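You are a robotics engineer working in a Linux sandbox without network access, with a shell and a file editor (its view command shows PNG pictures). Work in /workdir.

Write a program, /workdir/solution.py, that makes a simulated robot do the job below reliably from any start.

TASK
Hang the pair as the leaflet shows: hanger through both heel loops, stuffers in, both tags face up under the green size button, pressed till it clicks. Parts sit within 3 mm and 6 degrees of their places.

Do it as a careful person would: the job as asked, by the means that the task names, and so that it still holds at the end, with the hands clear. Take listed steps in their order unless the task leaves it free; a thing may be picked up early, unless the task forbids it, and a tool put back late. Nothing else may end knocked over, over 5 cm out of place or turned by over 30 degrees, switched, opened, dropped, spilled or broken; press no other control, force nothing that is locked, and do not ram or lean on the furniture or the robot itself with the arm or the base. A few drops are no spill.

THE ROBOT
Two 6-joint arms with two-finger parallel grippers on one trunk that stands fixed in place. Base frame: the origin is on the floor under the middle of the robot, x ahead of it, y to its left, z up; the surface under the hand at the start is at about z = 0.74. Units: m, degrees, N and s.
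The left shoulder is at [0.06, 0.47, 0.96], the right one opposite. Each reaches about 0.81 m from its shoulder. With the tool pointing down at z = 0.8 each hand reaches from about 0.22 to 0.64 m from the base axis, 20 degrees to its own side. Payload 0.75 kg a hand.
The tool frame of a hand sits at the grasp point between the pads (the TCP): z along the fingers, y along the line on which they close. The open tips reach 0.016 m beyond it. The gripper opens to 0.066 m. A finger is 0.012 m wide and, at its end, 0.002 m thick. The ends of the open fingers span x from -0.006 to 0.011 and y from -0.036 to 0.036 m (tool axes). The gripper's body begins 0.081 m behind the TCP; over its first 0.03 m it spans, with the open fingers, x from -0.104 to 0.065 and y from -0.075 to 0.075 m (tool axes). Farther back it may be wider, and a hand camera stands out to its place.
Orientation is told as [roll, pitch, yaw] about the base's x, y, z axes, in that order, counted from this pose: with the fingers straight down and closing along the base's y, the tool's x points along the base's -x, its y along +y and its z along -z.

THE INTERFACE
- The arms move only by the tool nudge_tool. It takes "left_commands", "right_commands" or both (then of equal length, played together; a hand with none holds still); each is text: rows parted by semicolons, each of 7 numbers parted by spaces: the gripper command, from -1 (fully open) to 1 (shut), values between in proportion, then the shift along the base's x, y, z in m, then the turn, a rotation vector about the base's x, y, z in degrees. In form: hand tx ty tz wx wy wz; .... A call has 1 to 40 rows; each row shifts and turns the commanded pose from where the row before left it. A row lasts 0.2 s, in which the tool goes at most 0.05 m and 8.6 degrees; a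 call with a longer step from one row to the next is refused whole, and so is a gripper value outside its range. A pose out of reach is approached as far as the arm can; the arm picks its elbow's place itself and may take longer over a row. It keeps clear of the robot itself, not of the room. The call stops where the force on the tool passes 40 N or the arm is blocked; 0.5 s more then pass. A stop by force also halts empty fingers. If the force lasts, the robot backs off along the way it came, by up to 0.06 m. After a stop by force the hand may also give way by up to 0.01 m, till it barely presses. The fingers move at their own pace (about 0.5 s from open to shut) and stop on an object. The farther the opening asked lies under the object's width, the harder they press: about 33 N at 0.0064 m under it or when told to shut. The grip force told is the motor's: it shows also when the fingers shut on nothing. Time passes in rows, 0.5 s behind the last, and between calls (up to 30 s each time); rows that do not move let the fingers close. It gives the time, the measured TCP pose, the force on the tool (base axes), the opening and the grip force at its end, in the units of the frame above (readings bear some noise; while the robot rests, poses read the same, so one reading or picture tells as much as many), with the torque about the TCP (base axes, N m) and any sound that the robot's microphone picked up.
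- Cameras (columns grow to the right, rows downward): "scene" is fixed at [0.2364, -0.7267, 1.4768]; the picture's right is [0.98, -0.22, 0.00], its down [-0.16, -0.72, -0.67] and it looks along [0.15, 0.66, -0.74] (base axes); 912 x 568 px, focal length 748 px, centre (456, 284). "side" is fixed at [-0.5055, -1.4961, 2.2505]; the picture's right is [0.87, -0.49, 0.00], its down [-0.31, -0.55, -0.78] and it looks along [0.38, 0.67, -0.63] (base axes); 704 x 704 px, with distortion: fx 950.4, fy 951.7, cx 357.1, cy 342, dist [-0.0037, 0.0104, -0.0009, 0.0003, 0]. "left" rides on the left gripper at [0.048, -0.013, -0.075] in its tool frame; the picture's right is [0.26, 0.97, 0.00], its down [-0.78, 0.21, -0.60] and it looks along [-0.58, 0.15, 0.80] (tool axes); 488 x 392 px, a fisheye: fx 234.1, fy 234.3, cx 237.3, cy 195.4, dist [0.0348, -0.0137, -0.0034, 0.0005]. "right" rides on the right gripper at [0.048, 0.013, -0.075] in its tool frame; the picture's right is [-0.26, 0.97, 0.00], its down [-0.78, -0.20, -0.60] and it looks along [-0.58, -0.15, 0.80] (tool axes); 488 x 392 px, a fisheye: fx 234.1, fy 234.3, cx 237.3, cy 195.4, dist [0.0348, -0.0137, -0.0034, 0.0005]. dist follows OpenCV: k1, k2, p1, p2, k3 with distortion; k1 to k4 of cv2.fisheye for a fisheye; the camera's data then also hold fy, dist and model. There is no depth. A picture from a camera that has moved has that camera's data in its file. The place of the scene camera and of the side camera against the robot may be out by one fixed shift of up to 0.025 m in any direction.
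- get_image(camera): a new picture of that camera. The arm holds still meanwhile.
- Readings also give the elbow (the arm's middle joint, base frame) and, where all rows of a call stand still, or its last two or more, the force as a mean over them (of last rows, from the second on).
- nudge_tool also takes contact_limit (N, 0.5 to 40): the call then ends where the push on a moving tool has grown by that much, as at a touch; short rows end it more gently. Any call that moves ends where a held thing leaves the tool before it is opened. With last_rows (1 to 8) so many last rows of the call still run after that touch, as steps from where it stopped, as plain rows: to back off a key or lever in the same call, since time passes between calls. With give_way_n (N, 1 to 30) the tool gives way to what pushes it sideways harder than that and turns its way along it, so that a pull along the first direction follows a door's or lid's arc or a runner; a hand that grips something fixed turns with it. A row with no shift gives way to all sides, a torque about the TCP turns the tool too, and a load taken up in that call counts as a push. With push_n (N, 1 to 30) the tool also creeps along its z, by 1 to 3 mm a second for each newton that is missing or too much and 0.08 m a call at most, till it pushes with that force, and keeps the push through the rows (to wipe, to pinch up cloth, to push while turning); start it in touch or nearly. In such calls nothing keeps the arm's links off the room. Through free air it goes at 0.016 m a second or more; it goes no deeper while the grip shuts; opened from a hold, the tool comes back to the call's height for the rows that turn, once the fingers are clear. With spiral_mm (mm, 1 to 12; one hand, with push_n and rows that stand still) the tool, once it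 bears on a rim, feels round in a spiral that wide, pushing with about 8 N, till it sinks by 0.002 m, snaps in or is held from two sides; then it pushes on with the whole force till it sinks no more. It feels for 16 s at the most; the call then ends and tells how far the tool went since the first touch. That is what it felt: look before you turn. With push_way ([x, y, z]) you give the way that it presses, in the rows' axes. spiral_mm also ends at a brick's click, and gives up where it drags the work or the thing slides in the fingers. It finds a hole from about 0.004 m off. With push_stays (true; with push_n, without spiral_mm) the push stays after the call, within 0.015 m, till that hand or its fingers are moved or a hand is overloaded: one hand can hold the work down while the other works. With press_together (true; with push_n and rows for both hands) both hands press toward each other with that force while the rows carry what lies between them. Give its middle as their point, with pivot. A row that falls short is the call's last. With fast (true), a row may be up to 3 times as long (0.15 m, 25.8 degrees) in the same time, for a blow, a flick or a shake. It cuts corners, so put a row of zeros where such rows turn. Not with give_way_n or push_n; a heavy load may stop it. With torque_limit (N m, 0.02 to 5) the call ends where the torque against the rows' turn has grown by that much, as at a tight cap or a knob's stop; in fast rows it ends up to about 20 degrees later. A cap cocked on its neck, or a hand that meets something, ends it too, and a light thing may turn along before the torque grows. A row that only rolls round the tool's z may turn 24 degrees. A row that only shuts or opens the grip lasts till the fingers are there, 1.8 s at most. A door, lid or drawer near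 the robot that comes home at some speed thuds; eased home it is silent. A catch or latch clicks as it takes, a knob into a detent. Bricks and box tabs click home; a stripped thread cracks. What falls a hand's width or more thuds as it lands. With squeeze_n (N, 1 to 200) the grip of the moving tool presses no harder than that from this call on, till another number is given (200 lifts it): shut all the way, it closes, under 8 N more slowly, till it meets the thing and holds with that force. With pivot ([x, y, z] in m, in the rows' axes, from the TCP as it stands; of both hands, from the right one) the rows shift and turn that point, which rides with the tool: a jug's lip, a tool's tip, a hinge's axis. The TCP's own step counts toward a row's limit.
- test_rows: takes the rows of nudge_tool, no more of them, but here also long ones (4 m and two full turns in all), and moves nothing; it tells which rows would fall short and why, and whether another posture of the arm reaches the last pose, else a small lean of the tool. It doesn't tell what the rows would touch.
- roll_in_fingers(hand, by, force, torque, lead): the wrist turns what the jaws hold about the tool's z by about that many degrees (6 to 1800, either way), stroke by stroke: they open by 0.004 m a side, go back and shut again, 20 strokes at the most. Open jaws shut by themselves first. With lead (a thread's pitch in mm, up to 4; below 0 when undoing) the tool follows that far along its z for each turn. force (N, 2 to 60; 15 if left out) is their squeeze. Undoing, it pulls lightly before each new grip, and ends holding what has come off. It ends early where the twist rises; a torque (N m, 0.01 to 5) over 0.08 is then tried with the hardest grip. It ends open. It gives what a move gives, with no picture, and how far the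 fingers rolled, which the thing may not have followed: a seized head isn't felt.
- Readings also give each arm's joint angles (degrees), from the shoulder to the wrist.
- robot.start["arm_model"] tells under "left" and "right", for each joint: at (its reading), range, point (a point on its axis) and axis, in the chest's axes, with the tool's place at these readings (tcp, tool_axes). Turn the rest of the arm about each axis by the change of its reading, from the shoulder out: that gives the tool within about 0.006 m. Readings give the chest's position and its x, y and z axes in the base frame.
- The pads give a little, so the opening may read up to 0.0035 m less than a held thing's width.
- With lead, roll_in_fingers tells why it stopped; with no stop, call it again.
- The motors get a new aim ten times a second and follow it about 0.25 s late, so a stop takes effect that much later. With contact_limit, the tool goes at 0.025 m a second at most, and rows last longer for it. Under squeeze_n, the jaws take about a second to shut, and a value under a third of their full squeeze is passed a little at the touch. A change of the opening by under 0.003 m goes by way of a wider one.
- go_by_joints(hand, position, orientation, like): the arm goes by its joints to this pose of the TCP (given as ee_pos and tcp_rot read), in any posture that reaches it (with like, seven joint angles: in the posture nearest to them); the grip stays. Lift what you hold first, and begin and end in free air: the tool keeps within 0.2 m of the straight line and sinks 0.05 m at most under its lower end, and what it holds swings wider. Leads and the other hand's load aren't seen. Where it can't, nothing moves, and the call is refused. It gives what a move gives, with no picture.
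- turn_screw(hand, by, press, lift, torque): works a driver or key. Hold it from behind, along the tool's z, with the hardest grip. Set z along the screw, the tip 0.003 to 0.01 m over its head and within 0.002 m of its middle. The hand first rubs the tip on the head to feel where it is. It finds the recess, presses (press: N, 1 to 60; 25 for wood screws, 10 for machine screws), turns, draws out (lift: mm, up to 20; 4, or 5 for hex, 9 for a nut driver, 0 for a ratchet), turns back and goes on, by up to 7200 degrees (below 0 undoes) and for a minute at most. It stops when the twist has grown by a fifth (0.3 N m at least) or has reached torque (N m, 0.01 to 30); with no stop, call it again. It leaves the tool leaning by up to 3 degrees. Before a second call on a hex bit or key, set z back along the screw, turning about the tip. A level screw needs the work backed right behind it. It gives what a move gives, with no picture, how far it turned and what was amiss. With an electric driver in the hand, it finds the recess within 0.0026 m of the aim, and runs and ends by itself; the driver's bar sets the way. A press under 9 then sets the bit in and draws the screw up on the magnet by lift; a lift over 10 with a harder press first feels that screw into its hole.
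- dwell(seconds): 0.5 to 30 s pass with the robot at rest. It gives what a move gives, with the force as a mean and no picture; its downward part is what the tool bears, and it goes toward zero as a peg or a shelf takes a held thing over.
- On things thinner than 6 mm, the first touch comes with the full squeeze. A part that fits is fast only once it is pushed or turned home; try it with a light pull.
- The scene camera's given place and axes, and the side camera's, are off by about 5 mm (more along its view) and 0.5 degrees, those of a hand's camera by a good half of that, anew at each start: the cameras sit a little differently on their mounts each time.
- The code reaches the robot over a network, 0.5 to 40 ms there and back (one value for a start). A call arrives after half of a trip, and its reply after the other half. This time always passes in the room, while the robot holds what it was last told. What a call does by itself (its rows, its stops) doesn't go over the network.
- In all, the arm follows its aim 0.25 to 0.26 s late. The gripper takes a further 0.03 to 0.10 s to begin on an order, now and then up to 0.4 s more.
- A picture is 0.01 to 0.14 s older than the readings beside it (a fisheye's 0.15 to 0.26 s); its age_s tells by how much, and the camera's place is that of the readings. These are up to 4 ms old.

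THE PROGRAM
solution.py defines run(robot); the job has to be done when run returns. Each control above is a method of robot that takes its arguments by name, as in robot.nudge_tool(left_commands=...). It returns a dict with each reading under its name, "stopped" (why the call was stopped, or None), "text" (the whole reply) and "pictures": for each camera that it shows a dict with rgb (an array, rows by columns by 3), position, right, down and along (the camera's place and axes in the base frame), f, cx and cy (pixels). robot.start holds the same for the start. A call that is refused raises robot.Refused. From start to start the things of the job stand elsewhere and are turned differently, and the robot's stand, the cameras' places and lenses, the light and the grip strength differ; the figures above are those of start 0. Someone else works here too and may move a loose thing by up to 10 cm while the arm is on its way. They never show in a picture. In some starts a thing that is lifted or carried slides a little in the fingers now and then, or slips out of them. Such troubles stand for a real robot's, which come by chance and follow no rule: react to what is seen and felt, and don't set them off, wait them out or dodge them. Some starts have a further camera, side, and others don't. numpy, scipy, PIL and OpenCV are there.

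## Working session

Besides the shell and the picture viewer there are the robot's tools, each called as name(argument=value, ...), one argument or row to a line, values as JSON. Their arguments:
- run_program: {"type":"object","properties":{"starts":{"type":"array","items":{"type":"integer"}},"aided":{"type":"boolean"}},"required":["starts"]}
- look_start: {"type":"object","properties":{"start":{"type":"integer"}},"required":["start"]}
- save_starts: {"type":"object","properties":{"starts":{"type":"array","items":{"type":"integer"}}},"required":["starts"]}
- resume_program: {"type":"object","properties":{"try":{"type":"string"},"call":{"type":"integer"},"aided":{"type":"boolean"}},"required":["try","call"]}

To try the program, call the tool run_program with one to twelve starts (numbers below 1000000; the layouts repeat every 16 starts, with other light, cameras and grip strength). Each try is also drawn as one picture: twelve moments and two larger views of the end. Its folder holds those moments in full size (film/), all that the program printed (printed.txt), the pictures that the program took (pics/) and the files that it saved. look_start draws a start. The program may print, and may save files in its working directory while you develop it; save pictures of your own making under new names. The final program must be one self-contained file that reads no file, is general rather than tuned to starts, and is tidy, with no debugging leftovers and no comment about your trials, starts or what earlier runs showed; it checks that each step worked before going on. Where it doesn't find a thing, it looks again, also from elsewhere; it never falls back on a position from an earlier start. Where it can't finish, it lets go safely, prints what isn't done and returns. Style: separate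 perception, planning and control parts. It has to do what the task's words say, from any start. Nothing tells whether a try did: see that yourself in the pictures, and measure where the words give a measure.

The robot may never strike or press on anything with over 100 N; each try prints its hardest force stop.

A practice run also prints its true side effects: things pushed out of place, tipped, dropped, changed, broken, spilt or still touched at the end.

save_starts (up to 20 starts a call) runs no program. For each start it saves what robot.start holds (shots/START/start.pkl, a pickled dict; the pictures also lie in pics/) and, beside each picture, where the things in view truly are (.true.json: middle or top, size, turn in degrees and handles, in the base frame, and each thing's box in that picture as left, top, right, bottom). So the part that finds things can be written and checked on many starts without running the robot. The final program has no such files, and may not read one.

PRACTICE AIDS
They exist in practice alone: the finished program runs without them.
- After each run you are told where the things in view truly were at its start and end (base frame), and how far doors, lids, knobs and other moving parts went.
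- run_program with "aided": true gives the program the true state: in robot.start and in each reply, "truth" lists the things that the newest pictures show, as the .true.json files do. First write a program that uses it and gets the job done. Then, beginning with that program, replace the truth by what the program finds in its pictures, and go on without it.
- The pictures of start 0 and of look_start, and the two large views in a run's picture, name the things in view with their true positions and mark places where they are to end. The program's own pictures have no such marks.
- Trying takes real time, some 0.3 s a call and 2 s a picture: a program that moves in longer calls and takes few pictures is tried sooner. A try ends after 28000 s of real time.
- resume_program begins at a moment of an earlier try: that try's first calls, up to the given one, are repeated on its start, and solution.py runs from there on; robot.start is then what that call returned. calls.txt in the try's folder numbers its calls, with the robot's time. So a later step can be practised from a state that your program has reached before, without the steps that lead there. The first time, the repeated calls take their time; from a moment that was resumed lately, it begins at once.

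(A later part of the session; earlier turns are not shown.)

```bash
cd /workdir && cat src/80_job.py
```

```text
# ======================================================================================
# Control: the job
# ======================================================================================

@dataclass
class Handling:
    """How a kind of part is handled; in newtons, millimetres and degrees."""
    squeeze: float
    spot: tuple             # the spot of the part whose place counts
    size: float             # turns count as they show this far from the spot
    drop: float = 0.0       # the height over its place at which it is let go
    slack: float = 1.0      # how much higher or lower will do
    tolerance: float = 1.0  # how exactly it is led in
    accuracy: float = 1.2   # how exactly it is held before it is let go
    limit: float = 2.4      # how exactly it has to lie then
    lean: float = 0.0       # how far it is tipped back on its way in, so that a toe does not drag


HANDLING = {HANGER: Handling(25, (0, 0, 0), 30, slack=2),
            BUTTON: Handling(25, (0, 0, 0), 20),
            STUFFER: Handling(12, (0, 0, 15), 30, drop=3.4, slack=1.5, tolerance=1.5, accuracy=0.9),
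            **dict.fromkeys(SHOES, Handling(25, (40, 0, 55), 50, drop=1, tolerance=1.5, accuracy=1.1, limit=1.8,
                                            lean=3)),
            **dict.fromkeys(TAGS, Handling(12, (0, 0, 0), 25, drop=0.5, slack=5))}


class Job:
    """Works through the leaflet, looking after every move."""

    MOST_TRIES, MOST_CORRECTIONS = 16, 3
    WIDER_LIMIT, ASKED_LIMIT, WIDEST_LIMIT = 2.5, 3, 7

    def __init__(self, robot):
        self.robot, self.scene = robot, Scene(robot.start)
        self.arms = {hand: Arm(robot, self.scene, hand) for hand in HANDS}
        self.fixed_cameras = [name for name in self.scene.cameras if name not in HANDS]
        self.steps = leaflet_steps()
        self.planner = Planner(self.scene, self.steps)
        self.grasp = self.origin = self.hand_origin = None
        self.has_dropped = False

    # ---- looking ----

    def look(self, camera, *watched):
        picture = Picture(self.robot.get_image(camera=camera)["pictures"][camera])
        return self.scene.take_in(camera, picture, watched)

    def audit(self, camera, *watched, trusted=False):
        """Takes a picture.  A loose thing that seems gone from its place, or a watched one that shows
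        badly and is not trusted, is checked with the fixed cameras, and looked for anew unless they
        show it there."""
        sightings = self.look(camera, *watched)
        doubted = [thing for thing, sighting in sightings.items() if self.planner.is_loose(thing)
                   and (sighting.refuted or thing in watched and not (trusted or sighting.good or sighting.hidden))]
        others = [other for other in self.fixed_cameras if other != camera]
        for other in others:
            second = self.look(other) if doubted else {}
            doubted = [thing for thing in doubted if thing not in second or not second[thing].good]
        self.discover(doubted, others + [camera])
        return sightings

    def missing(self):
        """The things that are not found, but for those that lie on such a one."""
        return [thing for thing in self.scene.things
                if not thing.found and (thing.parent is None or thing.parent.found)]

    def discover(self, things, cameras):
        for thing in things:
            if self.scene.discover(thing, cameras) and thing.kind in SHOES:
                for camera in cameras:
                    self.weigh_side(camera, thing)

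    def weigh_side(self, camera, shoe):
        if not any(step.thing for step in self.steps if step.kind in SHOES):
            self.scene.weigh_side(camera, shoe)

    def survey(self):
        """Finds the things on a rough map of the table, which aligns the cameras for a true one."""
        cameras = self.fixed_cameras + list(HANDS)
        for camera in cameras:
            self.scene.take_in(camera, Picture(self.robot.start["pictures"][camera]))
        self.scene.map_table(cameras)
        self.discover(self.missing(), cameras)
        self.scene.table = TableMap()
        self.scene.map_table(cameras)
        for arm in self.arms.values():
            arm.hold_still()
        self.look_round()
        self.scene.map_table(self.fixed_cameras)

    def look_round(self):
        """Clears the fixed cameras' view and looks in their pictures for what is missing."""
        for arm in self.arms.values():
            self.park(arm)
        for camera in self.fixed_cameras:
            self.look(camera)
        self.discover(self.missing(), self.fixed_cameras)

    def inspect(self):
        """Looks whether a part that fell has struck others, and finds those anew."""
        self.has_dropped = False
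        self.look_round()
        parts = [thing for thing in self.scene.things if thing.found and thing.kind in GRASPS]
        looks = [self.look(camera, *parts) for camera in self.fixed_cameras]
        self.discover([part for part in parts if any(sightings[part].refuted for sightings in looks)
                       and not any(sightings[part].good for sightings in looks)], self.fixed_cameras)

    def look_over(self, spot):
        """Brings a hand's camera over a spot of the table, if one gets there, and looks for what is
        missing.  Returns that camera or None."""
        for hand in HANDS if spot[1] > 0 else HANDS[::-1]:
            arm = self.arms[hand]
            pose = lookout_pose(arm.tool, spot)
            if pose is not None and spot[0] > DECK_EDGE and free_path(self.scene, arm.tool, pose) is not None:
                self.give_way_to(arm)
                arm.travel(pose)
                self.audit(hand)
                self.discover(self.missing(), [hand])
                self.scene.map_table([hand])
                return hand
        return None

    def search(self, thing):
        """Looks for a thing from ever more places, first where it was last seen."""
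        last = thing.middle[:2]
        spots = [np.array([x, y]) for x in (0.3, 0.55) for y in (0.0, -0.3, 0.3, -0.55, 0.55)]
        thing.sought = True
        self.look_round()
        for spot in [last] + sorted(spots, key=lambda spot: np.linalg.norm(spot - last)):
            if not thing.found:
                self.look_over(spot)

    def find_missing(self, step):
        """Seeks what a step needs, and once whatever else is missing, as it may be in the way."""
        for thing in self.missing():
            needed = any(part.kind in (JIG, step.kind) for part in [thing] + self.scene.riders(thing))
            if not thing.found and (needed or not thing.sought):
                self.search(thing)

    # ---- moving ----

    def is_parked(self, arm):
        return arm.distance_to(parking_pose(arm.tool)) < 0.04

    def park(self, arm):
        if not self.is_parked(arm):
            arm.travel(parking_pose(arm.tool))

    def give_way_to(self, arm):
        for other in self.arms.values():
            if other is not arm:
                self.park(other)

    def steer(self, arm, aim, tolerance, check, focus=ON_FINGERTIPS):
        """Moves and looks in turns until the tool is at the pose that aim() gives."""
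        for patience in (1, 1.15, 1.3, 1.6, 2, 2.5):
            is_free = arm.reach(aim(), 0.8 * patience * tolerance, focus)
            check()
            if arm.distance_to(aim(), focus) < patience * tolerance:
                return
            if not is_free:
                break
        raise Setback("the %s hand does not get to its place" % arm.hand)

    # ---- picking ----

    def pick(self, arm, thing, grasp):
        kind, planned = thing.kind, {other: other.pose for other in self.scene.things if other.found}
        seen = []

        def aim(height):
            return lambda: raised(thing.pose @ grasp.pose, height)

        def check():
            seen.append(self.audit(arm.hand, thing, trusted=any(seen))[thing].good)
            for other, pose in planned.items():
                distance, turn, tilt = Goal(None, pose).miss(other)
                if not other.found or distance > 0.02 or max(turn, tilt) > 15 * DEG:
                    raise Surprise("the %s has moved" % other.name)

        above = apply(thing.pose, kind.hull)[:, 2].max() - apply(thing.pose @ grasp.pose, FINGERTIP)[2]
        arm.grip = 1 - 2 * grasp.opening / FULL_GAP
        arm.travel(aim(above + 0.04)())
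        thing.loosen(0.2 * thing.leeway() * (thing.parent is None))
        check()
        if not any(seen):
            arm.reach(aim(above + 0.02)(), 3 * MM)
            check()
        if not any(seen):
            self.find_fallen(arm, thing, thing.jolted())
            raise Setback("the hand's camera does not make out the %s" % thing.name)
        if kind in SHOES:
            self.weigh_side(arm.hand, thing)
            if thing.kind is not kind:
                raise Surprise("this is the other shoe")
        elif thing.may_be_reversed and (kind is BUTTON or kind is STUFFER and thing.has_toppled):
            if self.scene.weigh_ends(arm.hand, thing):
                raise Surprise("the %s lies the other way round" % thing.name)
        self.steer(arm, aim(min(above, 0.022) + 8 * MM), 1.8 * MM, check)
        self.steer(arm, aim(0), 1.2 * MM, check)
        if grasp.on_surface:
            arm.push_down(6)
        arm.shut(HANDLING[kind].squeeze)
        arm.held_gap = arm.tool.gap
        if abs(arm.tool.gap - grasp.width + 1.5 * MM) > 2.6 * MM + 0.08 * grasp.width:
            arm.open_to(grasp.opening)
            raise Setback("the grip on the %s is amiss" % thing.name)
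        self.grasp, self.origin, self.hand_origin = grasp, Goal(thing.parent, thing.local), arm.tool.pose
        thing.attach(arm.tool)
        thing.loosen(0.1 * thing.leeway())
        self.check_load(arm, thing)

    def check_load(self, arm, thing):
        """Measures how the part now sits in the fingers."""
        thing.loosen(0.003 * thing.leeway())
        if not arm.has_lost_its_load():
            sighting = self.look(arm.hand, thing)[thing]
            if sighting.good:
                return
            arm.shut(HANDLING[thing.kind].squeeze)
        if arm.has_lost_its_load() or not self.scene.refind_load(arm.tool, sighting.fit.merit) and sighting.refuted:
            raise Slip("the %s has slipped" % thing.name)

    # ---- placing ----

    def aim_on_the_way(self, thing, goal, shift):
        """Where the tool must be for a held part to be at a shift of a goal's approach."""
        return goal.off(shift) @ frame((0, 0, 0), rot_y(-HANDLING[thing.kind].lean * DEG)) @ inverse(thing.local)

    def bring(self, arm, thing, goal, check):
        """Leads a held part in by its approach and down to its place."""
        handling = HANDLING[thing.kind]
        focus = Focus(apply(thing.local, np.array(handling.spot) * MM), handling.size * MM)
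        tolerance, accuracy = np.array((handling.tolerance, handling.accuracy) if goal.base else (2, 2)) * MM
        leg = goal.leg_of(thing)
        if leg is None:
            arm.rise(0.025)
            check()
            arm.travel(self.aim_on_the_way(thing, goal, goal.approach[0]))
            check()
            slide, turn, tilt = Goal(arm.tool, inverse(self.grasp.pose)).miss(thing)
            has_slid = slide > 4 * MM or max(turn, tilt) > 5 * DEG
            if has_slid and np.isinf(self.planner.placing_cost(thing, goal.track())).any():
                raise Slip("the %s sits too crooked in the fingers" % thing.name)
        for shift in goal.approach[leg or 1:]:
            self.steer(arm, lambda: self.aim_on_the_way(thing, goal, shift), tolerance, check, focus)
        arm.reach(goal.off(handling.drop * MM * UP) @ inverse(thing.local), 0.7 * accuracy, focus, tries=4, learn=False)
        check()

    def back_out(self, arm, thing, goal):
        """Leads a part that is on its way in back along that way."""
        for shift in goal.approach[goal.leg_of(thing) or 0:0:-1]:
            arm.reach(shifted(arm.tool.pose, (goal.off(shift) - thing.pose)[:3, 3]), 2 * MM, tries=3)

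    def put(self, arm, thing, goal):
        """Brings a part to its place, anew until it sits well."""
        handling, hanger = HANDLING[thing.kind], self.scene.one(HANGER)
        presses = thing.kind is BUTTON and goal.base

        def check():
            if goal.base and thing is not hanger:
                self.scene.jostle(hanger if thing.kind in SHOES else goal.base)
            self.check_load(arm, thing)

        for allowed in ((handling.accuracy if goal.base else 3) + np.array([0, 0.2, 0.5, 0.8, 1.2])) * MM:
            try:
                self.bring(arm, thing, goal, check)
                offset = goal.offset(thing) - handling.drop * MM * UP
                if presses:
                    self.press(arm, thing, offset)
                elif np.linalg.norm(offset[:2]) < allowed and abs(offset[2]) < allowed + handling.slack * MM:
                    return
            except Slip:
                raise
            except Setback:
                arm.shut(handling.squeeze)
                check()
            if presses and self.scene.latched:
                return self.square_up(arm, hanger)
        raise Setback("the %s does not go home" % thing.name)

    def press(self, arm, thing, offset):
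        """Presses the button, if it sits on the stud, ever harder until it has clicked."""
        for force in range(8, 33, 6) if offset[2] < 10 * MM or self.scene.latched else ():
            arm.push_down(force)
            if self.scene.latched:
                break
        arm.push_down(0)
        self.check_load(arm, thing)

    def square_up(self, arm, hanger):
        """Turns the hanger, by the button on its stud, to the middle of its play on the pins."""
        for _ in range(6):
            self.scene.jostle(hanger)
            self.look(arm.hand, hanger)
            turn = yaw_of(inverse(self.scene.one(JIG).pose) @ hanger.pose)
            if abs(turn) < DEG:
                break
            turn_back = hanger.pose @ flat(0, 0, 0, -turn) @ inverse(hanger.pose)
            arm.reach(turn_back @ arm.tool.pose, 0, tries=1, learn=False)

    def let_go(self, arm, thing, goal, opening):
        arm.open_to(opening)
        thing.settle(goal.base, goal.local)
        arm.rise(apply(thing.pose, thing.kind.hull)[:, 2].max() - apply(arm.tool.pose, FINGERTIP)[2] + 0.02)
        sighting = self.look(arm.hand, thing)[thing]
        if not sighting.good and not sighting.hidden:
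            self.find_fallen(arm, thing, thing.jolted())

    def carry_out(self, carry, step):
        arm, thing, goal = self.arms[carry.tool.hand], carry.thing, carry.goal
        self.give_way_to(arm)
        self.pick(arm, thing, carry.grasp)
        step.thing = None
        for other in self.steps:
            if other.kind is thing.kind and goal.base is None:
                self.back_out(arm, thing, other.planned_goal(self.scene))
        if thing.kind is BUTTON:
            self.scene.latched = False
        self.put(arm, thing, goal)
        self.let_go(arm, thing, goal, carry.grasp.opening)

    # ---- setbacks ----

    def find_fallen(self, arm, thing, leads):
        """Looks for a part that has not stayed where it was, first at these leads."""
        self.scene.lose(thing)
        thing.leads += leads
        cameras = [arm.hand] + self.fixed_cameras
        for camera in cameras:
            self.look(camera)
        self.discover([thing], cameras)

    def give_up_load(self, arm, thing, places):
        """Opens a hand that holds its part badly or not at all, and looks where that has gone."""
        leads = [(place.base, place.local) for place in places if np.linalg.norm(place.offset(thing)[:2]) < 0.04]
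        arm.open_to(min(FULL_GAP, arm.tool.gap + 0.012))
        self.scene.lose(thing)
        self.has_dropped = True
        arm.rise(0.05)
        arm.open_to(0.05)
        self.find_fallen(arm, thing, leads)

    def unload(self, arm, thing, step):
        """Sets down what a hand still holds: where it is, if that is its place or where it came
        from; else on a free place; else with the hand back where it took hold."""
        arm.shut(HANDLING[thing.kind].squeeze)
        places = [step.goal(self.scene)] * (thing.kind is step.kind) + [self.origin]
        if arm.has_lost_its_load():
            return self.give_up_load(arm, thing, places)
        fast = thing.kind is BUTTON and self.scene.latched
        goal = next((place for place in places if fast or place.miss(thing)[0] < 5 * MM), None)
        if goal is None:
            self.back_out(arm, thing, places[0])
            goal = self.planner.resting_place(thing)
            if goal is None:
                arm.rise(0.025)
                arm.travel(raised(self.hand_origin, 0.04))
                arm.reach(raised(self.hand_origin, 3 * MM), 2 * MM, tries=2, learn=False)
                return self.give_up_load(arm, thing, places)
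            self.bring(arm, thing, goal, lambda: self.look(arm.hand, thing))
        self.let_go(arm, thing, goal, min(FULL_GAP, arm.tool.gap + 0.012))

    def recover(self, step):
        """Gets the hands empty and clear."""
        for arm in self.arms.values():
            for tries_left in (4, 3, 2, 1):
                try:
                    load = self.scene.load_of(arm.tool)
                    if load and tries_left > 1:
                        self.unload(arm, load, step)
                    elif load:
                        self.give_up_load(arm, load, [step.goal(self.scene)])
                    if not self.is_parked(arm):
                        arm.rise(0.04)
                    break
                except Setback:
                    arm.hold_still()

    # ---- the steps ----

    def is_done(self, step):
        """The limit widens once a step has been corrected or later ones are under way."""
        if step.corrections == self.MOST_CORRECTIONS:
            return step.is_within(self.scene, self.WIDEST_LIMIT)
        if any(later.tries for later in self.steps[self.steps.index(step) + 1:]):
            return step.is_within(self.scene, self.ASKED_LIMIT)
        return step.is_within(self.scene, self.WIDER_LIMIT if step.corrections else HANDLING[step.kind].limit)

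    def next_step(self):
        self.planner.take_stock()
        return next((step for step in self.steps if not self.is_done(step)), None)

    def advance(self, step):
        """Makes one carry toward a step."""
        if self.has_dropped:
            self.inspect()
        self.audit("scene")
        self.find_missing(step)
        if step is not self.next_step():
            return
        things = [thing for thing in self.planner.candidates(step) if thing.found]
        carry = self.planner.next_carry(step, things) if things and self.scene.one(JIG).found else None
        if carry is None:
            step.tries += self.MOST_TRIES // 4
            for thing in things:
                self.look_over(thing.middle[:2])
                self.look_over(step.goal(self.scene).pose[:2, 3])
            raise Setback("no hand can bring the %s" % step.kind.name)
        try:
            self.carry_out(carry, step)
        except Setback as setback:
            self.planner.failures += [] if isinstance(setback, Surprise) else [carry]
            raise

    def work(self):
        """Always turns to the first step that is not done, until none is left or one will not go."""
        while True:
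            step = self.next_step()
            if step is None or step.tries >= self.MOST_TRIES:
                return
            is_correction = step.is_within(self.scene, self.WIDEST_LIMIT)
            try:
                self.advance(step)
            except Setback:
                self.recover(step)
            step.tries, step.corrections = step.tries + 1, step.corrections + is_correction

    def do(self):
        for stage in (self.survey, self.work, self.look_round):
            try:
                stage()
            except Setback:
                self.recover(self.steps[0])
        undone = [step.kind.name for step in self.steps if not step.is_within(self.scene, self.ASKED_LIMIT)]
        print("Not done: " + ", ".join(undone) if undone else "The pair is hung.")


def run(robot):
    Job(robot).do()
```

```bash
cd /workdir && cat src/40_belief.py
```

```text
# ======================================================================================
# Perception: one Gaussian estimate of arms, cameras and things
# ======================================================================================

def sigmas(shift, turn):
    """Six standard deviations from millimetres and degrees, each one number or three."""
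    return np.r_[np.broadcast_to(shift, 3) * MM, np.broadcast_to(turn, 3) * DEG]


def carry(pose):
    """Maps the twist of a frame, in its own axes, to that of a frame fixed to it at this pose."""
    return np.kron(np.eye(2), pose[:3, :3].T) @ lever(pose[:3, 3])


def spread_about(pivot, sigma):
    """The covariance of a frame's twist, from deviations about a pivot pose given in that frame."""
    matrix = carry(inverse(pivot))
    return matrix @ np.diag(np.square(sigma)) @ matrix.T


class Belief:
    """An error-state Kalman filter over frames; each frame owns six of its slots."""

    def __init__(self):
        self.frames = []
        self.covariance = np.zeros((0, 0))

    def add(self, item, sigma):
        size = len(self.covariance)
        self.covariance = np.pad(self.covariance, (0, 6))
        self.covariance[size:, size:] = np.diag(np.square(sigma))
        self.frames.append(item)
        return slice(size, size + 6)

    def spread(self, rows):
        return rows @ self.covariance @ rows.T

    def observe(self, rows, information, pull, noise):
        """Takes in evidence on the twist rows @ error, which is itself off by the noise."""
        cross = self.covariance @ rows.T
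        gain = cross @ np.linalg.inv(np.eye(len(rows)) + information @ (rows @ cross + noise))
        self.covariance = self.covariance - gain @ information @ cross.T
        self.covariance = (self.covariance + self.covariance.T) / 2
        error = gain @ pull
        for item in self.frames:
            item.correct(error[item.slots])

    def fade(self, slots, keep, sigma):
        """Scales what is known of some slots by keep and adds fresh noise."""
        keep = np.broadcast_to(keep, 6)
        self.covariance[slots] *= keep[:, None]
        self.covariance[:, slots] *= keep
        self.covariance[slots, slots] += np.diag(np.square(sigma))


class Frame:
    """A pose relative to a parent (None for the room), with its error in its own axes."""

    def __init__(self, belief, local, sigma, parent=None):
        self.belief, self.local, self.parent = belief, local, parent
        self.slots = belief.add(self, sigma)

    @property
    def pose(self):
        return self.local if self.parent is None else self.parent.pose @ self.local

    def correct(self, error):
        self.local = self.local @ frame(error[:3], rot(error[3:]))

    def rows(self):
        """The frame's twist for each slot of the belief."""
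        rows = np.zeros((6, len(self.belief.covariance)))
        rows[:, self.slots] = np.eye(6)
        return rows if self.parent is None else rows + carry(self.local) @ self.parent.rows()

    def rows_from(self, other):
        """The same for its twist against another frame."""
        if other is None:
            return self.rows()
        return self.rows() - carry(inverse(other.pose) @ self.pose) @ other.rows()

    def loosen(self, spread):
        self.belief.covariance[self.slots, self.slots] += spread

    def reset(self, local, sigma, parent=None):
        self.local, self.parent = local, parent
        self.belief.fade(self.slots, 0.0, sigma)

    def attach(self, parent):
        """From now on the frame moves with this parent."""
        change = np.eye(len(self.belief.covariance))
        change[self.slots] = self.rows_from(parent)
        self.belief.covariance = self.belief.spread(change)
        self.local = self.pose if parent is None else inverse(parent.pose) @ self.pose
        self.parent = parent


class Joints(Frame):
    """The tool's pose by the joint readings and the estimated offsets of the joints."""

    def __init__(self, belief, linkage, readings):
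        super().__init__(belief, None, np.array([1.0, 1.2, 1.5, 3.0, 3.0, 3.0]) * DEG)
        self.linkage, self.readings, self.offsets = linkage, readings, np.zeros(6)

    @property
    def pose(self):
        return self.linkage.forward(self.readings + self.offsets)

    def correct(self, error):
        self.offsets = self.offsets + error

    def rows(self):
        rows = np.zeros((6, len(self.belief.covariance)))
        rows[:, self.slots] = (np.kron(np.eye(2), self.pose[:3, :3].T)
                               @ self.linkage.jacobian(self.readings + self.offsets))
        return rows


class Tool(Frame):
    """A hand's true pose: that of its joints, and a small error that changes with the posture."""

    SIGMA = sigmas(1.6, 0.45)

    def __init__(self, belief, hand, reply):
        self.hand, self.linkage = hand, Linkage(hand)
        self.joints = Joints(belief, self.linkage, self.linkage.solve(read_pose(reply, hand)))
        super().__init__(belief, np.eye(4), self.SIGMA, self.joints)
        self.gap = reply[hand + "_finger_gap"]
        self.camera = Frame(belief, camera_mount(hand), sigmas(3.0, 0.25), self)
        self.finger_looks = self.finger_fits = 0

    def read(self, pose):
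        """Takes a new reading of the tool's pose."""
        readings = self.linkage.solve(pose)
        keep = math.exp(-np.linalg.norm(readings - self.joints.readings) / (60 * DEG))
        self.joints.readings = readings
        self.local = frame(keep * self.local[:3, 3], rot(keep * rotvec(self.local[:3, :3])))
        self.belief.fade(self.slots, keep, self.SIGMA * math.sqrt(1 - keep * keep))

    def readings_for(self, poses):
        """What the joints will read when the tool truly is at these poses."""
        return self.linkage.solve(poses @ inverse(self.local)) - self.joints.offsets

    def pose_at(self, readings):
        return self.linkage.forward(readings + self.joints.offsets) @ self.local

    def fingers(self, meshes):
        """The fingers as bodies in the tool frame."""
        return [(mesh, frame((0, side * self.gap / 2, 0))) for mesh, side in zip(meshes, (-1, 1))]


class Thing(Frame):
    """A part in the room.  It is `found` while the pictures bear its pose out; once lost, it is
    first looked for at its `leads`, each a parent and a pose on it, and then `sought` all over.
    After a fall it `may_be_reversed`, head for foot.  A shoe's `leftness` is the evidence on its side."""

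    def __init__(self, belief, kind):
        super().__init__(belief, np.eye(4), np.zeros(6))
        self.kind, self.found, self.leftness = kind, False, 0.0
        self.leads, self.sought, self.may_be_reversed = [], False, False

    @property
    def name(self):
        return self.kind.name

    @property
    def held(self):
        return isinstance(self.parent, Tool)

    @property
    def has_toppled(self):
        return tilt_of(self.pose) > 55 * DEG

    @property
    def middle(self):
        return apply(self.pose, self.kind.mesh.centre)

    def leeway(self):
        """The covariance of what may happen to it between two looks: a slide or a push."""
        if self.held:
            return spread_about(inverse(self.local) @ frame(FINGERTIP), sigmas((3, 0.8, 3), (2, 5, 2)))
        return self.level_spread(sigmas((5, 5, 0.5), (0.8, 0.8, 6)))

    def level_spread(self, sigma):
        """The covariance of deviations that are told about its middle in the room's axes."""
        return spread_about(frame(self.kind.mesh.centre, self.pose[:3, :3].T), sigma)

    def jolted(self):
        """Leads for a thing that may have been jolted: in its place, higher up, or tipped some way."""
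        middle = frame(self.kind.mesh.centre)
        tips = [middle @ frame((0, 0, 0), rot(18 * DEG * np.array(axis))) @ inverse(middle)
                for axis in ((0, 0, 0), (1, 0, 0), (-1, 0, 0), (0, 1, 0), (0, -1, 0))]
        return [(self.parent, self.local)] + [(self.parent, raised(self.local @ tip, 8 * MM)) for tip in tips]

    def settle(self, parent, stance):
        """The thing has been let go, and lies on its parent as high and as tilted as the stance."""
        self.attach(parent)
        self.local = settled(self.local, stance @ flat(0, 0, 0, yaw_of(inverse(stance) @ self.local)))
        rocking = 1.5 if self.kind is STUFFER else 0.5
        self.loosen(self.level_spread(sigmas((0.7, 0.7, 0.3), (rocking, rocking, 1))))
```

```bash
cd /workdir && sed -n 290,395p src/60_plan.py; diff bak/src_0510/60_plan.py src/60_plan.py; diff bak/src_0510/80_job.py src/80_job.py; ls bak/src_0510
```

```text
    the place; by a sample of the grasps."""
    usable = np.argsort(costs)[:np.isfinite(costs).sum()]
    usable = usable[np.unique(np.geomspace(1, len(usable) + 1e-6, 50).astype(int)) - 1] if len(usable) else usable
    hands = np.array([grasp.pose for grasp in GRASPS[kind]])[usable]
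    return (reach_cost(tool, places[:, None] @ hands) + costs[usable]).min(axis=1, initial=np.inf)


# ======================================================================================
# Planning: where the parts go, and how they get there
# ======================================================================================

@dataclass
class Goal:
    """A part's place on a base (None for the room), and the shifts from it, in the base's axes,
    by way of which the part comes in."""
    base: Thing
    local: np.ndarray
    approach: np.ndarray = field(default_factory=lambda: np.array([(0, 0, 20), (0, 0, 4)]) * MM)

    @property
    def pose(self):
        return self.local if self.base is None else self.base.pose @ self.local

    def off(self, shift):
        """The pose moved by a shift in the base's axes."""
        return shifted(self.pose, shift if self.base is None else self.base.pose[:3, :3] @ shift)

    def track(self):
        """The poses that the part passes at its lowest."""
        entry = self.approach[0] * (1, 1, 0)
        return [self.off(share * entry) for share in ((1, 0.5, 0) if entry.any() else (0,))]

    def variants(self, kind):
        """The same place with the part turned in each way that makes no difference."""
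        count = min(24, round(2 * math.pi / kind.period))
        return [Goal(self.base, self.local @ flat(0, 0, 0, 2 * math.pi * k / count), self.approach)
                for k in range(count)]

    def leg_of(self, thing):
        """The index of the last shift that a thing on its way in has passed, or the number of shifts
        if it is seated.  None if it is not on its way in."""
        offset = apply(self.local, (inverse(self.pose) @ thing.pose)[:3, 3]) - self.local[:3, 3]
        legs = np.diff(self.approach, axis=0, append=np.zeros((1, 3)))
        shares = np.clip(np.sum((offset - self.approach) * legs, axis=1) / np.sum(legs * legs, axis=1), 0, 1)
        aside = np.linalg.norm(self.approach + shares[:, None] * legs - offset, axis=1)
        if self.base is None or aside.min() > 8 * MM or max(self.miss(thing)[1:]) > 25 * DEG:
            return None
        if np.linalg.norm(offset) > 8 * MM:
            return max(1, np.argmin(aside))
        return len(legs) - (not offset[2] < 4 * MM < self.approach[-1, 2])

    def offset(self, thing):
        """Where a thing's middle is, from where it should be."""
        return thing.middle - apply(self.pose, thing.kind.mesh.centre)

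    def miss(self, thing):
        """How far a thing is from the place: its middle's distance, its turn and its tilt."""
        error = inverse(self.pose) @ thing.pose
        return np.linalg.norm(self.offset(thing)), abs(wrap(yaw_of(error), thing.kind.period)), tilt_of(error)


@dataclass(eq=False)
class Step:
    """A step of the leaflet: a kind of part, its place on the jig, the step that it rests on."""
    kind: Kind
    on_jig: np.ndarray
    base: "Step"
    approach: list
    thing: Thing = None
    tries: int = 0
    corrections: int = 0

    def is_within(self, scene, millimetres):
        """Whether its part sits within that distance, and twice as many degrees, of its place; the button
        must have clicked."""
        if self.thing is None or not self.thing.found:
            return False
        if self.kind is BUTTON:
            return scene.latched
        places = [self.planned_goal(scene), self.seat()] if self.kind is STUFFER else [self.goal(scene)]
        distance, turn, tilt = np.max([place.miss(self.thing) for place in places], axis=0)
        return distance < millimetres * MM and max(turn, tilt) < 2 * millimetres * DEG

    def planned_goal(self, scene):
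        return Goal(scene.one(JIG), self.on_jig, np.array(self.approach) * MM)

    def seat(self):
        """The place on the part that it rests on."""
        return Goal(self.base.thing, inverse(self.base.on_jig) @ self.on_jig, np.array(self.approach) * MM)

    def goal(self, scene):
        """The place as it follows from where the base truly lies.  The tags keep square to the jig though the
        hanger has play on its pins.  A stuffer makes up for some of what its shoe is off: lengthwise by its
        place, sideways by the wall that it comes to lean on."""
        planned = self.planned_goal(scene)
        if self.base is None:
            return planned
        seat = self.seat()
        off = twist_between(seat.local, inverse(seat.base.pose) @ planned.pose)
        shift = np.clip(off * (0.5, 2, 0, 0, 0, 0), -MM, MM) if self.kind is STUFFER else off * (0, 0, 0, 0, 0, 1)
        return replace(seat, local=twisted(seat.local, shift))


def leaflet_steps():
    def from_above(*heights):
        return [(0, 0, height) for height in heights]
369c369,370
<         distance, turn, tilt = self.goal(scene).miss(self.thing)
---
>         places = [self.planned_goal(scene), self.seat()] if self.kind is STUFFER else [self.goal(scene)]
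>         distance, turn, tilt = np.max([place.miss(self.thing) for place in places], axis=0)
374a376,379
>     def seat(self):
>         """The place on the part that it rests on."""
>         return Goal(self.base.thing, inverse(self.base.on_jig) @ self.on_jig, np.array(self.approach) * MM)
> 
376,377c381,383
<         """The place as it follows from where the base truly lies.  The tags keep square to the jig
<         though the hanger has play on its pins; a stuffer makes up for half of what its shoe is off."""
---
>         """The place as it follows from where the base truly lies.  The tags keep square to the jig though the
>         hanger has play on its pins.  A stuffer makes up for some of what its shoe is off: lengthwise by its
>         place, sideways by the wall that it comes to lean on."""
381,384c387,390
<         base, local = self.base.thing, inverse(self.base.on_jig) @ self.on_jig
<         shares = (0, 0, 0, 0, 0, 1) if base.kind is HANGER else (0.5, 0.5, 0, 0, 0, 0)
<         local = twisted(local, shares * twist_between(local, inverse(base.pose) @ planned.pose))
<         return Goal(base, local, planned.approach)
---
>         seat = self.seat()
>         off = twist_between(seat.local, inverse(seat.base.pose) @ planned.pose)
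>         shift = np.clip(off * (0.5, 2, 0, 0, 0, 0), -MM, MM) if self.kind is STUFFER else off * (0, 0, 0, 0, 0, 1)
>         return replace(seat, local=twisted(seat.local, shift))
395c401
<     on_insole = frame(np.array([46.8, 0, 23.3]) * MM, rot_y(1.4 * DEG))
---
>     on_insole = frame(np.array([46.2, 0, 23.3]) * MM, rot_y(1.6 * DEG))
386,388c386,388
<         if step.corrections or any(later.tries for later in self.steps[self.steps.index(step) + 1:]):
<             return step.is_within(self.scene, self.WIDER_LIMIT)
<         return step.is_within(self.scene, HANDLING[step.kind].limit)
---
>         if any(later.tries for later in self.steps[self.steps.index(step) + 1:]):
>             return step.is_within(self.scene, self.ASKED_LIMIT)
>         return step.is_within(self.scene, self.WIDER_LIMIT if step.corrections else HANDLING[step.kind].limit)
00_head.py
10_arm.py
20_mesh.py
25_parts.py
30_camera.py
40_belief.py
45_detect.py
50_eyes.py
60_plan.py
70_control.py
80_job.py
```

```bash
cd /workdir && cat src/50_eyes.py
```

```text
# ======================================================================================
# Perception: keeping the estimate up to date
# ======================================================================================

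TABLE = flat(0, 0, TABLE_Z)


@dataclass
class Sighting:
    """A fit, with how it bears on the belief and the noise that comes on top of it."""
    fit: EdgeFit
    rows: np.ndarray
    noise: np.ndarray
    faintness: float = 0.0

    @property
    def good(self):
        return self.fit.merit + self.faintness > GOOD_MATCH and self.fit.surprise < 30

    @property
    def hidden(self):
        return self.fit.count < EdgeFit.FEWEST

    @property
    def refuted(self):
        """Whether much of the thing should show, and does not."""
        return not self.hidden and self.fit.score + self.faintness + 1.2 / math.sqrt(self.fit.count + 1) < 0.33


class Scene:
    """All that is known of the robot and the things."""

    def __init__(self, start):
        self.belief = Belief()
        self.tools = {hand: Tool(self.belief, hand, start) for hand in HANDS}
        self.cameras = {hand: tool.camera for hand, tool in self.tools.items()}
        for name, data in start["pictures"].items():
            if name not in HANDS:
                self.cameras[name] = Frame(self.belief, Picture(data).told_pose, sigmas(14, 0.6))
        kinds = [JIG, REST, LEFT_SHOE, RIGHT_SHOE, HANGER, KRAFT_TAG, BARCODE_TAG, STUFFER, STUFFER, BUTTON]
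        self.things = [Thing(self.belief, kind) for kind in kinds + OTHER_BUTTONS]
        for kind, pose in ON_REST.items():
            self.one(kind).reset(pose, sigmas((1.5, 1.5, 0.3), (0.3, 0.3, 2)), self.one(REST))
        self.table = TableMap()
        self.pictures = {}
        self.latched = False

    def listen(self, text):
        """Notes from a reply's sounds whether the button has clicked on, or has come off again."""
        for sound in re.findall(r"snap|click|pop", " ".join(re.findall(r"heard.*", text))):
            self.latched = sound != "pop"

    def one(self, kind):
        return self.all(kind)[0]

    def all(self, kind):
        return [thing for thing in self.things if thing.kind is kind]

    def robot_bodies(self, camera):
        """The robot's own parts that may hide something from a camera, in the room's frame."""
        bodies = [(DECK, np.eye(4))]
        for hand, tool in self.tools.items():
            bodies += [(mesh, tool.pose @ pose) for mesh, pose in tool.fingers(FINGER_MASKS)]
            if hand == camera:
                bodies.append((RAIL_MASK, tool.pose))
            else:
                elbow, wrist, axes, _ = tool.linkage.chain(tool.joints.readings + tool.joints.offsets)
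                limbs = [tube(np.array(ends) / MM, 50, "unknown", axes[1])
                         for ends in ((tool.linkage.shoulder - 0.12 * UP, tool.linkage.shoulder),
                                      (tool.linkage.shoulder, elbow), (elbow, wrist))]
                bodies += [(HAND, tool.pose), (Mesh(limbs), np.eye(4))]
        return bodies

    def view(self, camera, without=()):
        """What a camera should see around some things; behind them there may be more than the table."""
        pose = self.cameras[camera].pose
        bodies = [(thing.kind.mesh, thing.pose) for thing in self.things if thing.found and thing not in without]
        view = View(self.pictures[camera], inverse(pose) @ TABLE,
                    [(mesh, inverse(pose) @ place) for mesh, place in bodies + self.robot_bodies(camera)])
        if without:
            view.is_plain = lambda points: self.table.plain[SEARCH_GRID.index(apply(pose, points))]
        return view

    def match(self, camera, view, item, mesh, roughness, leeway=0.0):
        """Fits a frame's mesh to a picture, starting from the estimate."""
        eye = self.cameras[camera]
        rows, guess = item.rows_from(eye), inverse(eye.pose) @ item.pose
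        reach = np.linalg.norm(apply(guess, mesh.centre))
        noise = spread_about(frame(mesh.centre), np.repeat([0.5 * roughness + 0.001 * reach,
                                                            roughness / mesh.radius + 0.25 * DEG], 3))
        fit = best_fit(view, mesh, guess, self.belief.spread(rows) + noise + leeway, roughness)
        on_table = np.mean(np.r_[np.any(fit.outline.pairs == MATERIAL["table"], axis=1), 0])
        return Sighting(fit, rows, noise, item.kind.faintness * on_table if isinstance(item, Thing) else 0.0)

    def accept(self, sighting):
        if sighting.good:
            self.belief.observe(sighting.rows, sighting.fit.information, sighting.fit.pull, sighting.noise)
        return sighting

    def sight(self, camera, thing, may_have_moved=False):
        """Corrects the estimate by what a camera's last picture shows of a thing."""
        view, kind = self.view(camera, [thing]), thing.kind
        steady = self.match(camera, view, thing, kind.mesh, kind.roughness)
        if may_have_moved and not steady.hidden or steady.refuted and thing.kind is not JIG:
            moved = self.match(camera, view, thing, kind.mesh, kind.roughness, thing.leeway())
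            gain = moved.fit.merit - steady.fit.merit
            needed = -0.01 if steady.fit.surprise > 16 else 0.04 + 0.5 * max(0, steady.fit.merit - SURE_MATCH)
            if moved.good and gain > needed:
                thing.loosen(thing.leeway())
                return self.accept(moved)
        return self.accept(steady)

    def sight_fingers(self, hand):
        """Finds where the camera sits on its hand from the outline of the open fingers."""
        tool = self.tools[hand]
        mesh = Mesh([mesh.placed(pose) for mesh, pose in tool.fingers(FINGERS)])
        backdrop = frame((0, 0, 0.3), rot_x(math.pi) @ rot_y(0.3))
        view = View(self.pictures[hand], backdrop, [])
        sighting = self.match(hand, view, tool, mesh, 0.15 * MM)
        if sighting.fit.merit > (GOOD_MATCH if tool.finger_fits else SURE_MATCH - 0.015 * tool.finger_looks):
            tool.finger_fits += self.accept(sighting).good
        tool.finger_looks += 1

    def take_in(self, camera, picture, watched=()):
        """Corrects the estimate by a new picture.  Returns the sighting of each thing tried;
        the watched things are those that may have moved."""
        self.pictures[camera] = picture
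        if camera in HANDS:
            tool = self.tools[camera]
            if tool.finger_fits < 5 and not self.load_of(tool) and tool.gap > 0.015:
                self.sight_fingers(camera)
        into = inverse(self.cameras[camera].pose)

        def size(thing):
            """How large the thing looks; zero if it is out of the picture."""
            middle = apply(into, thing.middle)
            angle = thing.kind.mesh.radius / np.linalg.norm(middle)
            shows = middle[2] > 0 and picture.shows(picture.project(middle[None]), -angle * picture.focal[0])[0]
            return angle * shows

        least = 0.06 if camera in HANDS else 0.0
        things = [thing for thing in self.things if thing.found and (thing in watched or size(thing) > least)]
        things.sort(key=lambda thing: (not thing.held, thing in watched, -size(thing)))
        return {thing: self.sight(camera, thing, thing in watched) for thing in things}

    def weigh_side(self, camera, shoe):
        """Adds what a picture tells of whether a shoe is the left one, and names both shoes anew."""
        view = self.view(camera, [shoe])
        left, right = (self.match(camera, view, shoe, kind.mesh, kind.roughness, 0.1 * shoe.leeway()).fit
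                       for kind in SHOES)
        if max(left.merit, right.merit) > GOOD_MATCH:
            shoe.leftness += (left.score - right.score) * min(left.count, right.count)
        shoes = sorted(self.all(LEFT_SHOE) + self.all(RIGHT_SHOE), key=lambda thing: -thing.leftness)
        for thing, kind in zip(shoes, SHOES):
            thing.kind = kind

    def weigh_ends(self, camera, thing):
        """Turns a part end for end if a close picture bears that out better, and tells whether it did.
        A button that lies on its side may hide its hole, so it stays in doubt."""
        view, kind = self.view(camera, [thing]), thing.kind
        fits = [self.match(camera, view, thing, mesh, 0.15 * MM, 0.02 * thing.leeway()).fit
                for mesh in (kind.mesh, Mesh([kind.mesh.placed(kind.reversal())]))]
        as_taken, turned_over = ((fit.score - 0.3) * fit.count for fit in fits)
        is_reversed = turned_over > as_taken + (kind is BUTTON)
        if is_reversed:
            thing.reset(thing.pose @ kind.reversal(), sigmas(2, 1))
        thing.may_be_reversed = kind is BUTTON and thing.has_toppled
        return is_reversed

    def load_of(self, tool):
        return next((thing for thing in self.things if thing.parent is tool), None)

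    def riders(self, thing):
        """The things that lie on this one, directly or on each other."""
        direct = [other for other in self.things if other.parent is thing]
        return direct + [rider for other in direct for rider in self.riders(other)]

    def lose(self, thing):
        """The thing's pose is no longer known; what was held is taken to lie under the hand."""
        if thing.held:
            thing.reset(flat(*thing.pose[:2, 3], TABLE_Z, yaw_of(thing.pose)), np.zeros(6))
        if thing.found:
            thing.leads, thing.may_be_reversed = [(thing.parent, thing.local)], True
        for lost in [thing] + self.riders(thing):
            lost.found = False

    def jostle(self, thing):
        """A thing may have been nudged, the hanger within its play, and what lies on it with it or not."""
        along, across, turn = (0.15, 0.15, 1) if thing.kind is HANGER else (0.45, 0.3, 0.3)
        sigma = sigmas((along, across, 0.02), (0.02, 0.02, turn))
        riders = [other for other in self.things if other.parent is thing]
        for rider in riders:
            rider.attach(thing.parent)
        for part in [thing] + riders:
            part.loosen(np.diag(sigma ** 2))
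        for rider in riders:
            rider.attach(thing)

    def refind_load(self, tool, to_beat):
        """Looks for a held thing that has swung about the line between the fingertips."""
        thing = self.load_of(tool)
        view, pivot, local = self.view(tool.hand, [thing]), frame(FINGERTIP), thing.local
        trials = []
        for angle in np.arange(-60, 61, 10) * DEG:
            thing.local = pivot @ frame((0, 0, 0), rot_y(angle)) @ inverse(pivot) @ local
            fit = self.match(tool.hand, view, thing, thing.kind.mesh, thing.kind.roughness, 3 * thing.leeway()).fit
            trials.append((fit.merit, tool.camera.local @ fit.pose))
        merit, best = max(trials, key=lambda trial: trial[0])
        found = merit > max(GOOD_MATCH, to_beat + 0.12)
        thing.local = best if found else local
        thing.loosen(found * thing.leeway())
        return found and self.sight(tool.hand, thing).good

    def finds_at_leads(self, thing, cameras):
        """Yields the best fit at a lost thing's leads, if it is good, as (camera, fit, None)."""
        trials = []
        for (parent, local), name in itertools.product(thing.leads, cameras):
            thing.reset(local, np.zeros(6), parent)
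            leeway = thing.level_spread(sigmas((6, 6, 3), (6, 6, 10)))
            fit = self.match(name, self.view(name), thing, thing.kind.mesh, thing.kind.roughness, leeway).fit
            trials.append((fit.merit - 0.6 / math.sqrt(fit.count + 1) - 0.003 * fit.surprise, name, fit))
        merit, name, fit = max(trials, key=lambda trial: trial[0], default=(0, None, None))
        if merit > GOOD_MATCH + 0.05:
            yield name, fit, None

    def finds_on_table(self, thing, mesh, cameras):
        """Yields places on the table where a thing may be, as (camera, fit, stance)."""
        kind, top = thing.kind, cv2.erode(np.uint8(self.table.support()), np.ones((5, 5))) > 0
        top &= self.table.plain | (not thing.leads)
        for name in cameras:
            picture, camera, view = self.pictures[name], self.cameras[name].pose, self.view(name)
            alone = View(picture, view.ground, [])
            for spot in colour_spots(picture, camera, label_materials(view, camera), kind, top)[:4]:
                least, best = GOOD_MATCH, None
                for stance, period in kind.stances()[:None if thing.leads else 1]:
                    poses = poses_at(spot, mesh, stance, period)
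                    sigma = sigmas((5 + 0.15 * mesh.radius / MM,) * 2 + (1,), (0.5, 0.5, period / DEG / len(poses) / 2))
                    fit = fit_near(view, camera, mesh, kind.roughness, poses, sigma + 1e-6)
                    merit = fit.merit - 0.05 * (stance[2, 3] > 0)
                    middle = apply(camera @ fit.pose, mesh.centre)
                    if (merit > least and fit.count > 0.4 * len(alone.outline(mesh, fit.pose))
                            and top[SEARCH_GRID.index(middle)] and self.has_room(middle)):
                        least, best = merit, (name, fit, stance)
                if best:
                    yield best

    def finds_on_things(self, thing, spot, cameras):
        """Yields places on top of other things near a spot where a thing may have fallen, likewise."""
        kind, others = thing.kind, [other for other in self.things if other.found and not other.held]
        poses = landings(kind, spot, height_map((other.kind, other.pose) for other in others))
        for name in cameras if poses else ():
            picture, camera = self.pictures[name], self.cameras[name].pose
            unlike = [other for other in others if other.kind.colours != kind.colours]
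            labels = label_materials(self.view(name, unlike), camera)
            coloured = [kind.wears(labels_at(picture, labels, apply(inverse(camera) @ pose, kind.hull))).sum()
                        for pose in poses]
            likeliest = [poses[index] for index in np.argsort(coloured)[::-1][:100]]
            fit = fit_near(self.view(name), camera, kind.mesh, kind.roughness, likeliest, sigmas((8, 8, 4), (7, 7, 10)))
            if fit.merit > GOOD_MATCH + 0.08:
                yield name, fit, None

    def evidence(self, thing, mesh, cameras):
        """How far each of these cameras bears a thing's pose out; negative if it speaks against it."""
        sightings = [self.match(name, self.view(name), thing, mesh, thing.kind.roughness) for name in cameras]
        return [(sighting.fit.score + sighting.faintness - 0.25) * math.sqrt(sighting.fit.count)
                for sighting in sightings if not sighting.hidden]

    def discover(self, thing, cameras):
        """Looks for a thing at its leads, all over the table and on top of others, in the last pictures
        of these cameras; if it is found, all of them refine its pose."""
        self.lose(thing)
        parts, last = [thing] + self.riders(thing), (thing.local, np.zeros(6), thing.parent)
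        mesh = Mesh([part.kind.mesh.placed(inverse(thing.pose) @ part.pose) for part in parts])
        finds = itertools.chain(self.finds_at_leads(thing, cameras), self.finds_on_table(thing, mesh, cameras),
                                self.finds_on_things(thing, thing.middle, cameras) if thing.leads else ())
        most, best = 0.0, None
        for name, fit, stance in finds:
            thing.reset(fit.pose, sigmas(3, 3), self.cameras[name])
            evidence = self.evidence(thing, mesh, cameras)
            if sum(evidence) > most:
                most, best = sum(evidence), (name, fit, stance)
                if fit.merit > SURE_MATCH and most > 3 and min(evidence) > 0.5:
                    break
        if best is None:
            thing.reset(*last)
            return False
        first, fit, stance = best
        thing.reset(fit.pose, sigmas(3, 3), self.cameras[first])
        thing.attach(None)
        if stance is not None:
            self.set_on_table(thing, stance)
        for part in parts:
            part.found, part.sought, part.leads = True, False, []
            self.table.explain(apply(part.pose, part.kind.hull))
        for name, part in itertools.product(sorted(cameras, key=lambda name: name != first), parts):
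            self.sight(name, part)
        return True

    def has_room(self, middle):
        """Whether no thing stands over or under this point."""
        for other in self.things:
            corners = other.kind.mesh.vertices[:, :2]
            inside = apply(inverse(other.pose), middle)[:2]
            if other.found and not other.held and np.all((inside > corners.min(0)) & (inside < corners.max(0))):
                return False
        return True

    def set_on_table(self, thing, stance):
        """Takes in that the thing lies on the table in this stance."""
        twist = twist_between(thing.pose, settled(thing.pose, TABLE @ stance))
        information = np.diag([0, 0, 1, 1, 1, 0] / sigmas(0.2, 0.15) ** 2)
        thing.loosen(np.diag(sigmas(1, 0.5) ** 2))
        rows = np.kron(np.eye(2), thing.pose[:3, :3]) @ thing.rows()
        self.belief.observe(rows, information, information @ twist, np.zeros((6, 6)))

    def map_table(self, cameras):
        for name in cameras:
            pose = self.cameras[name].pose
            self.table.add(self.pictures[name], pose, label_materials(self.view(name), pose))
```

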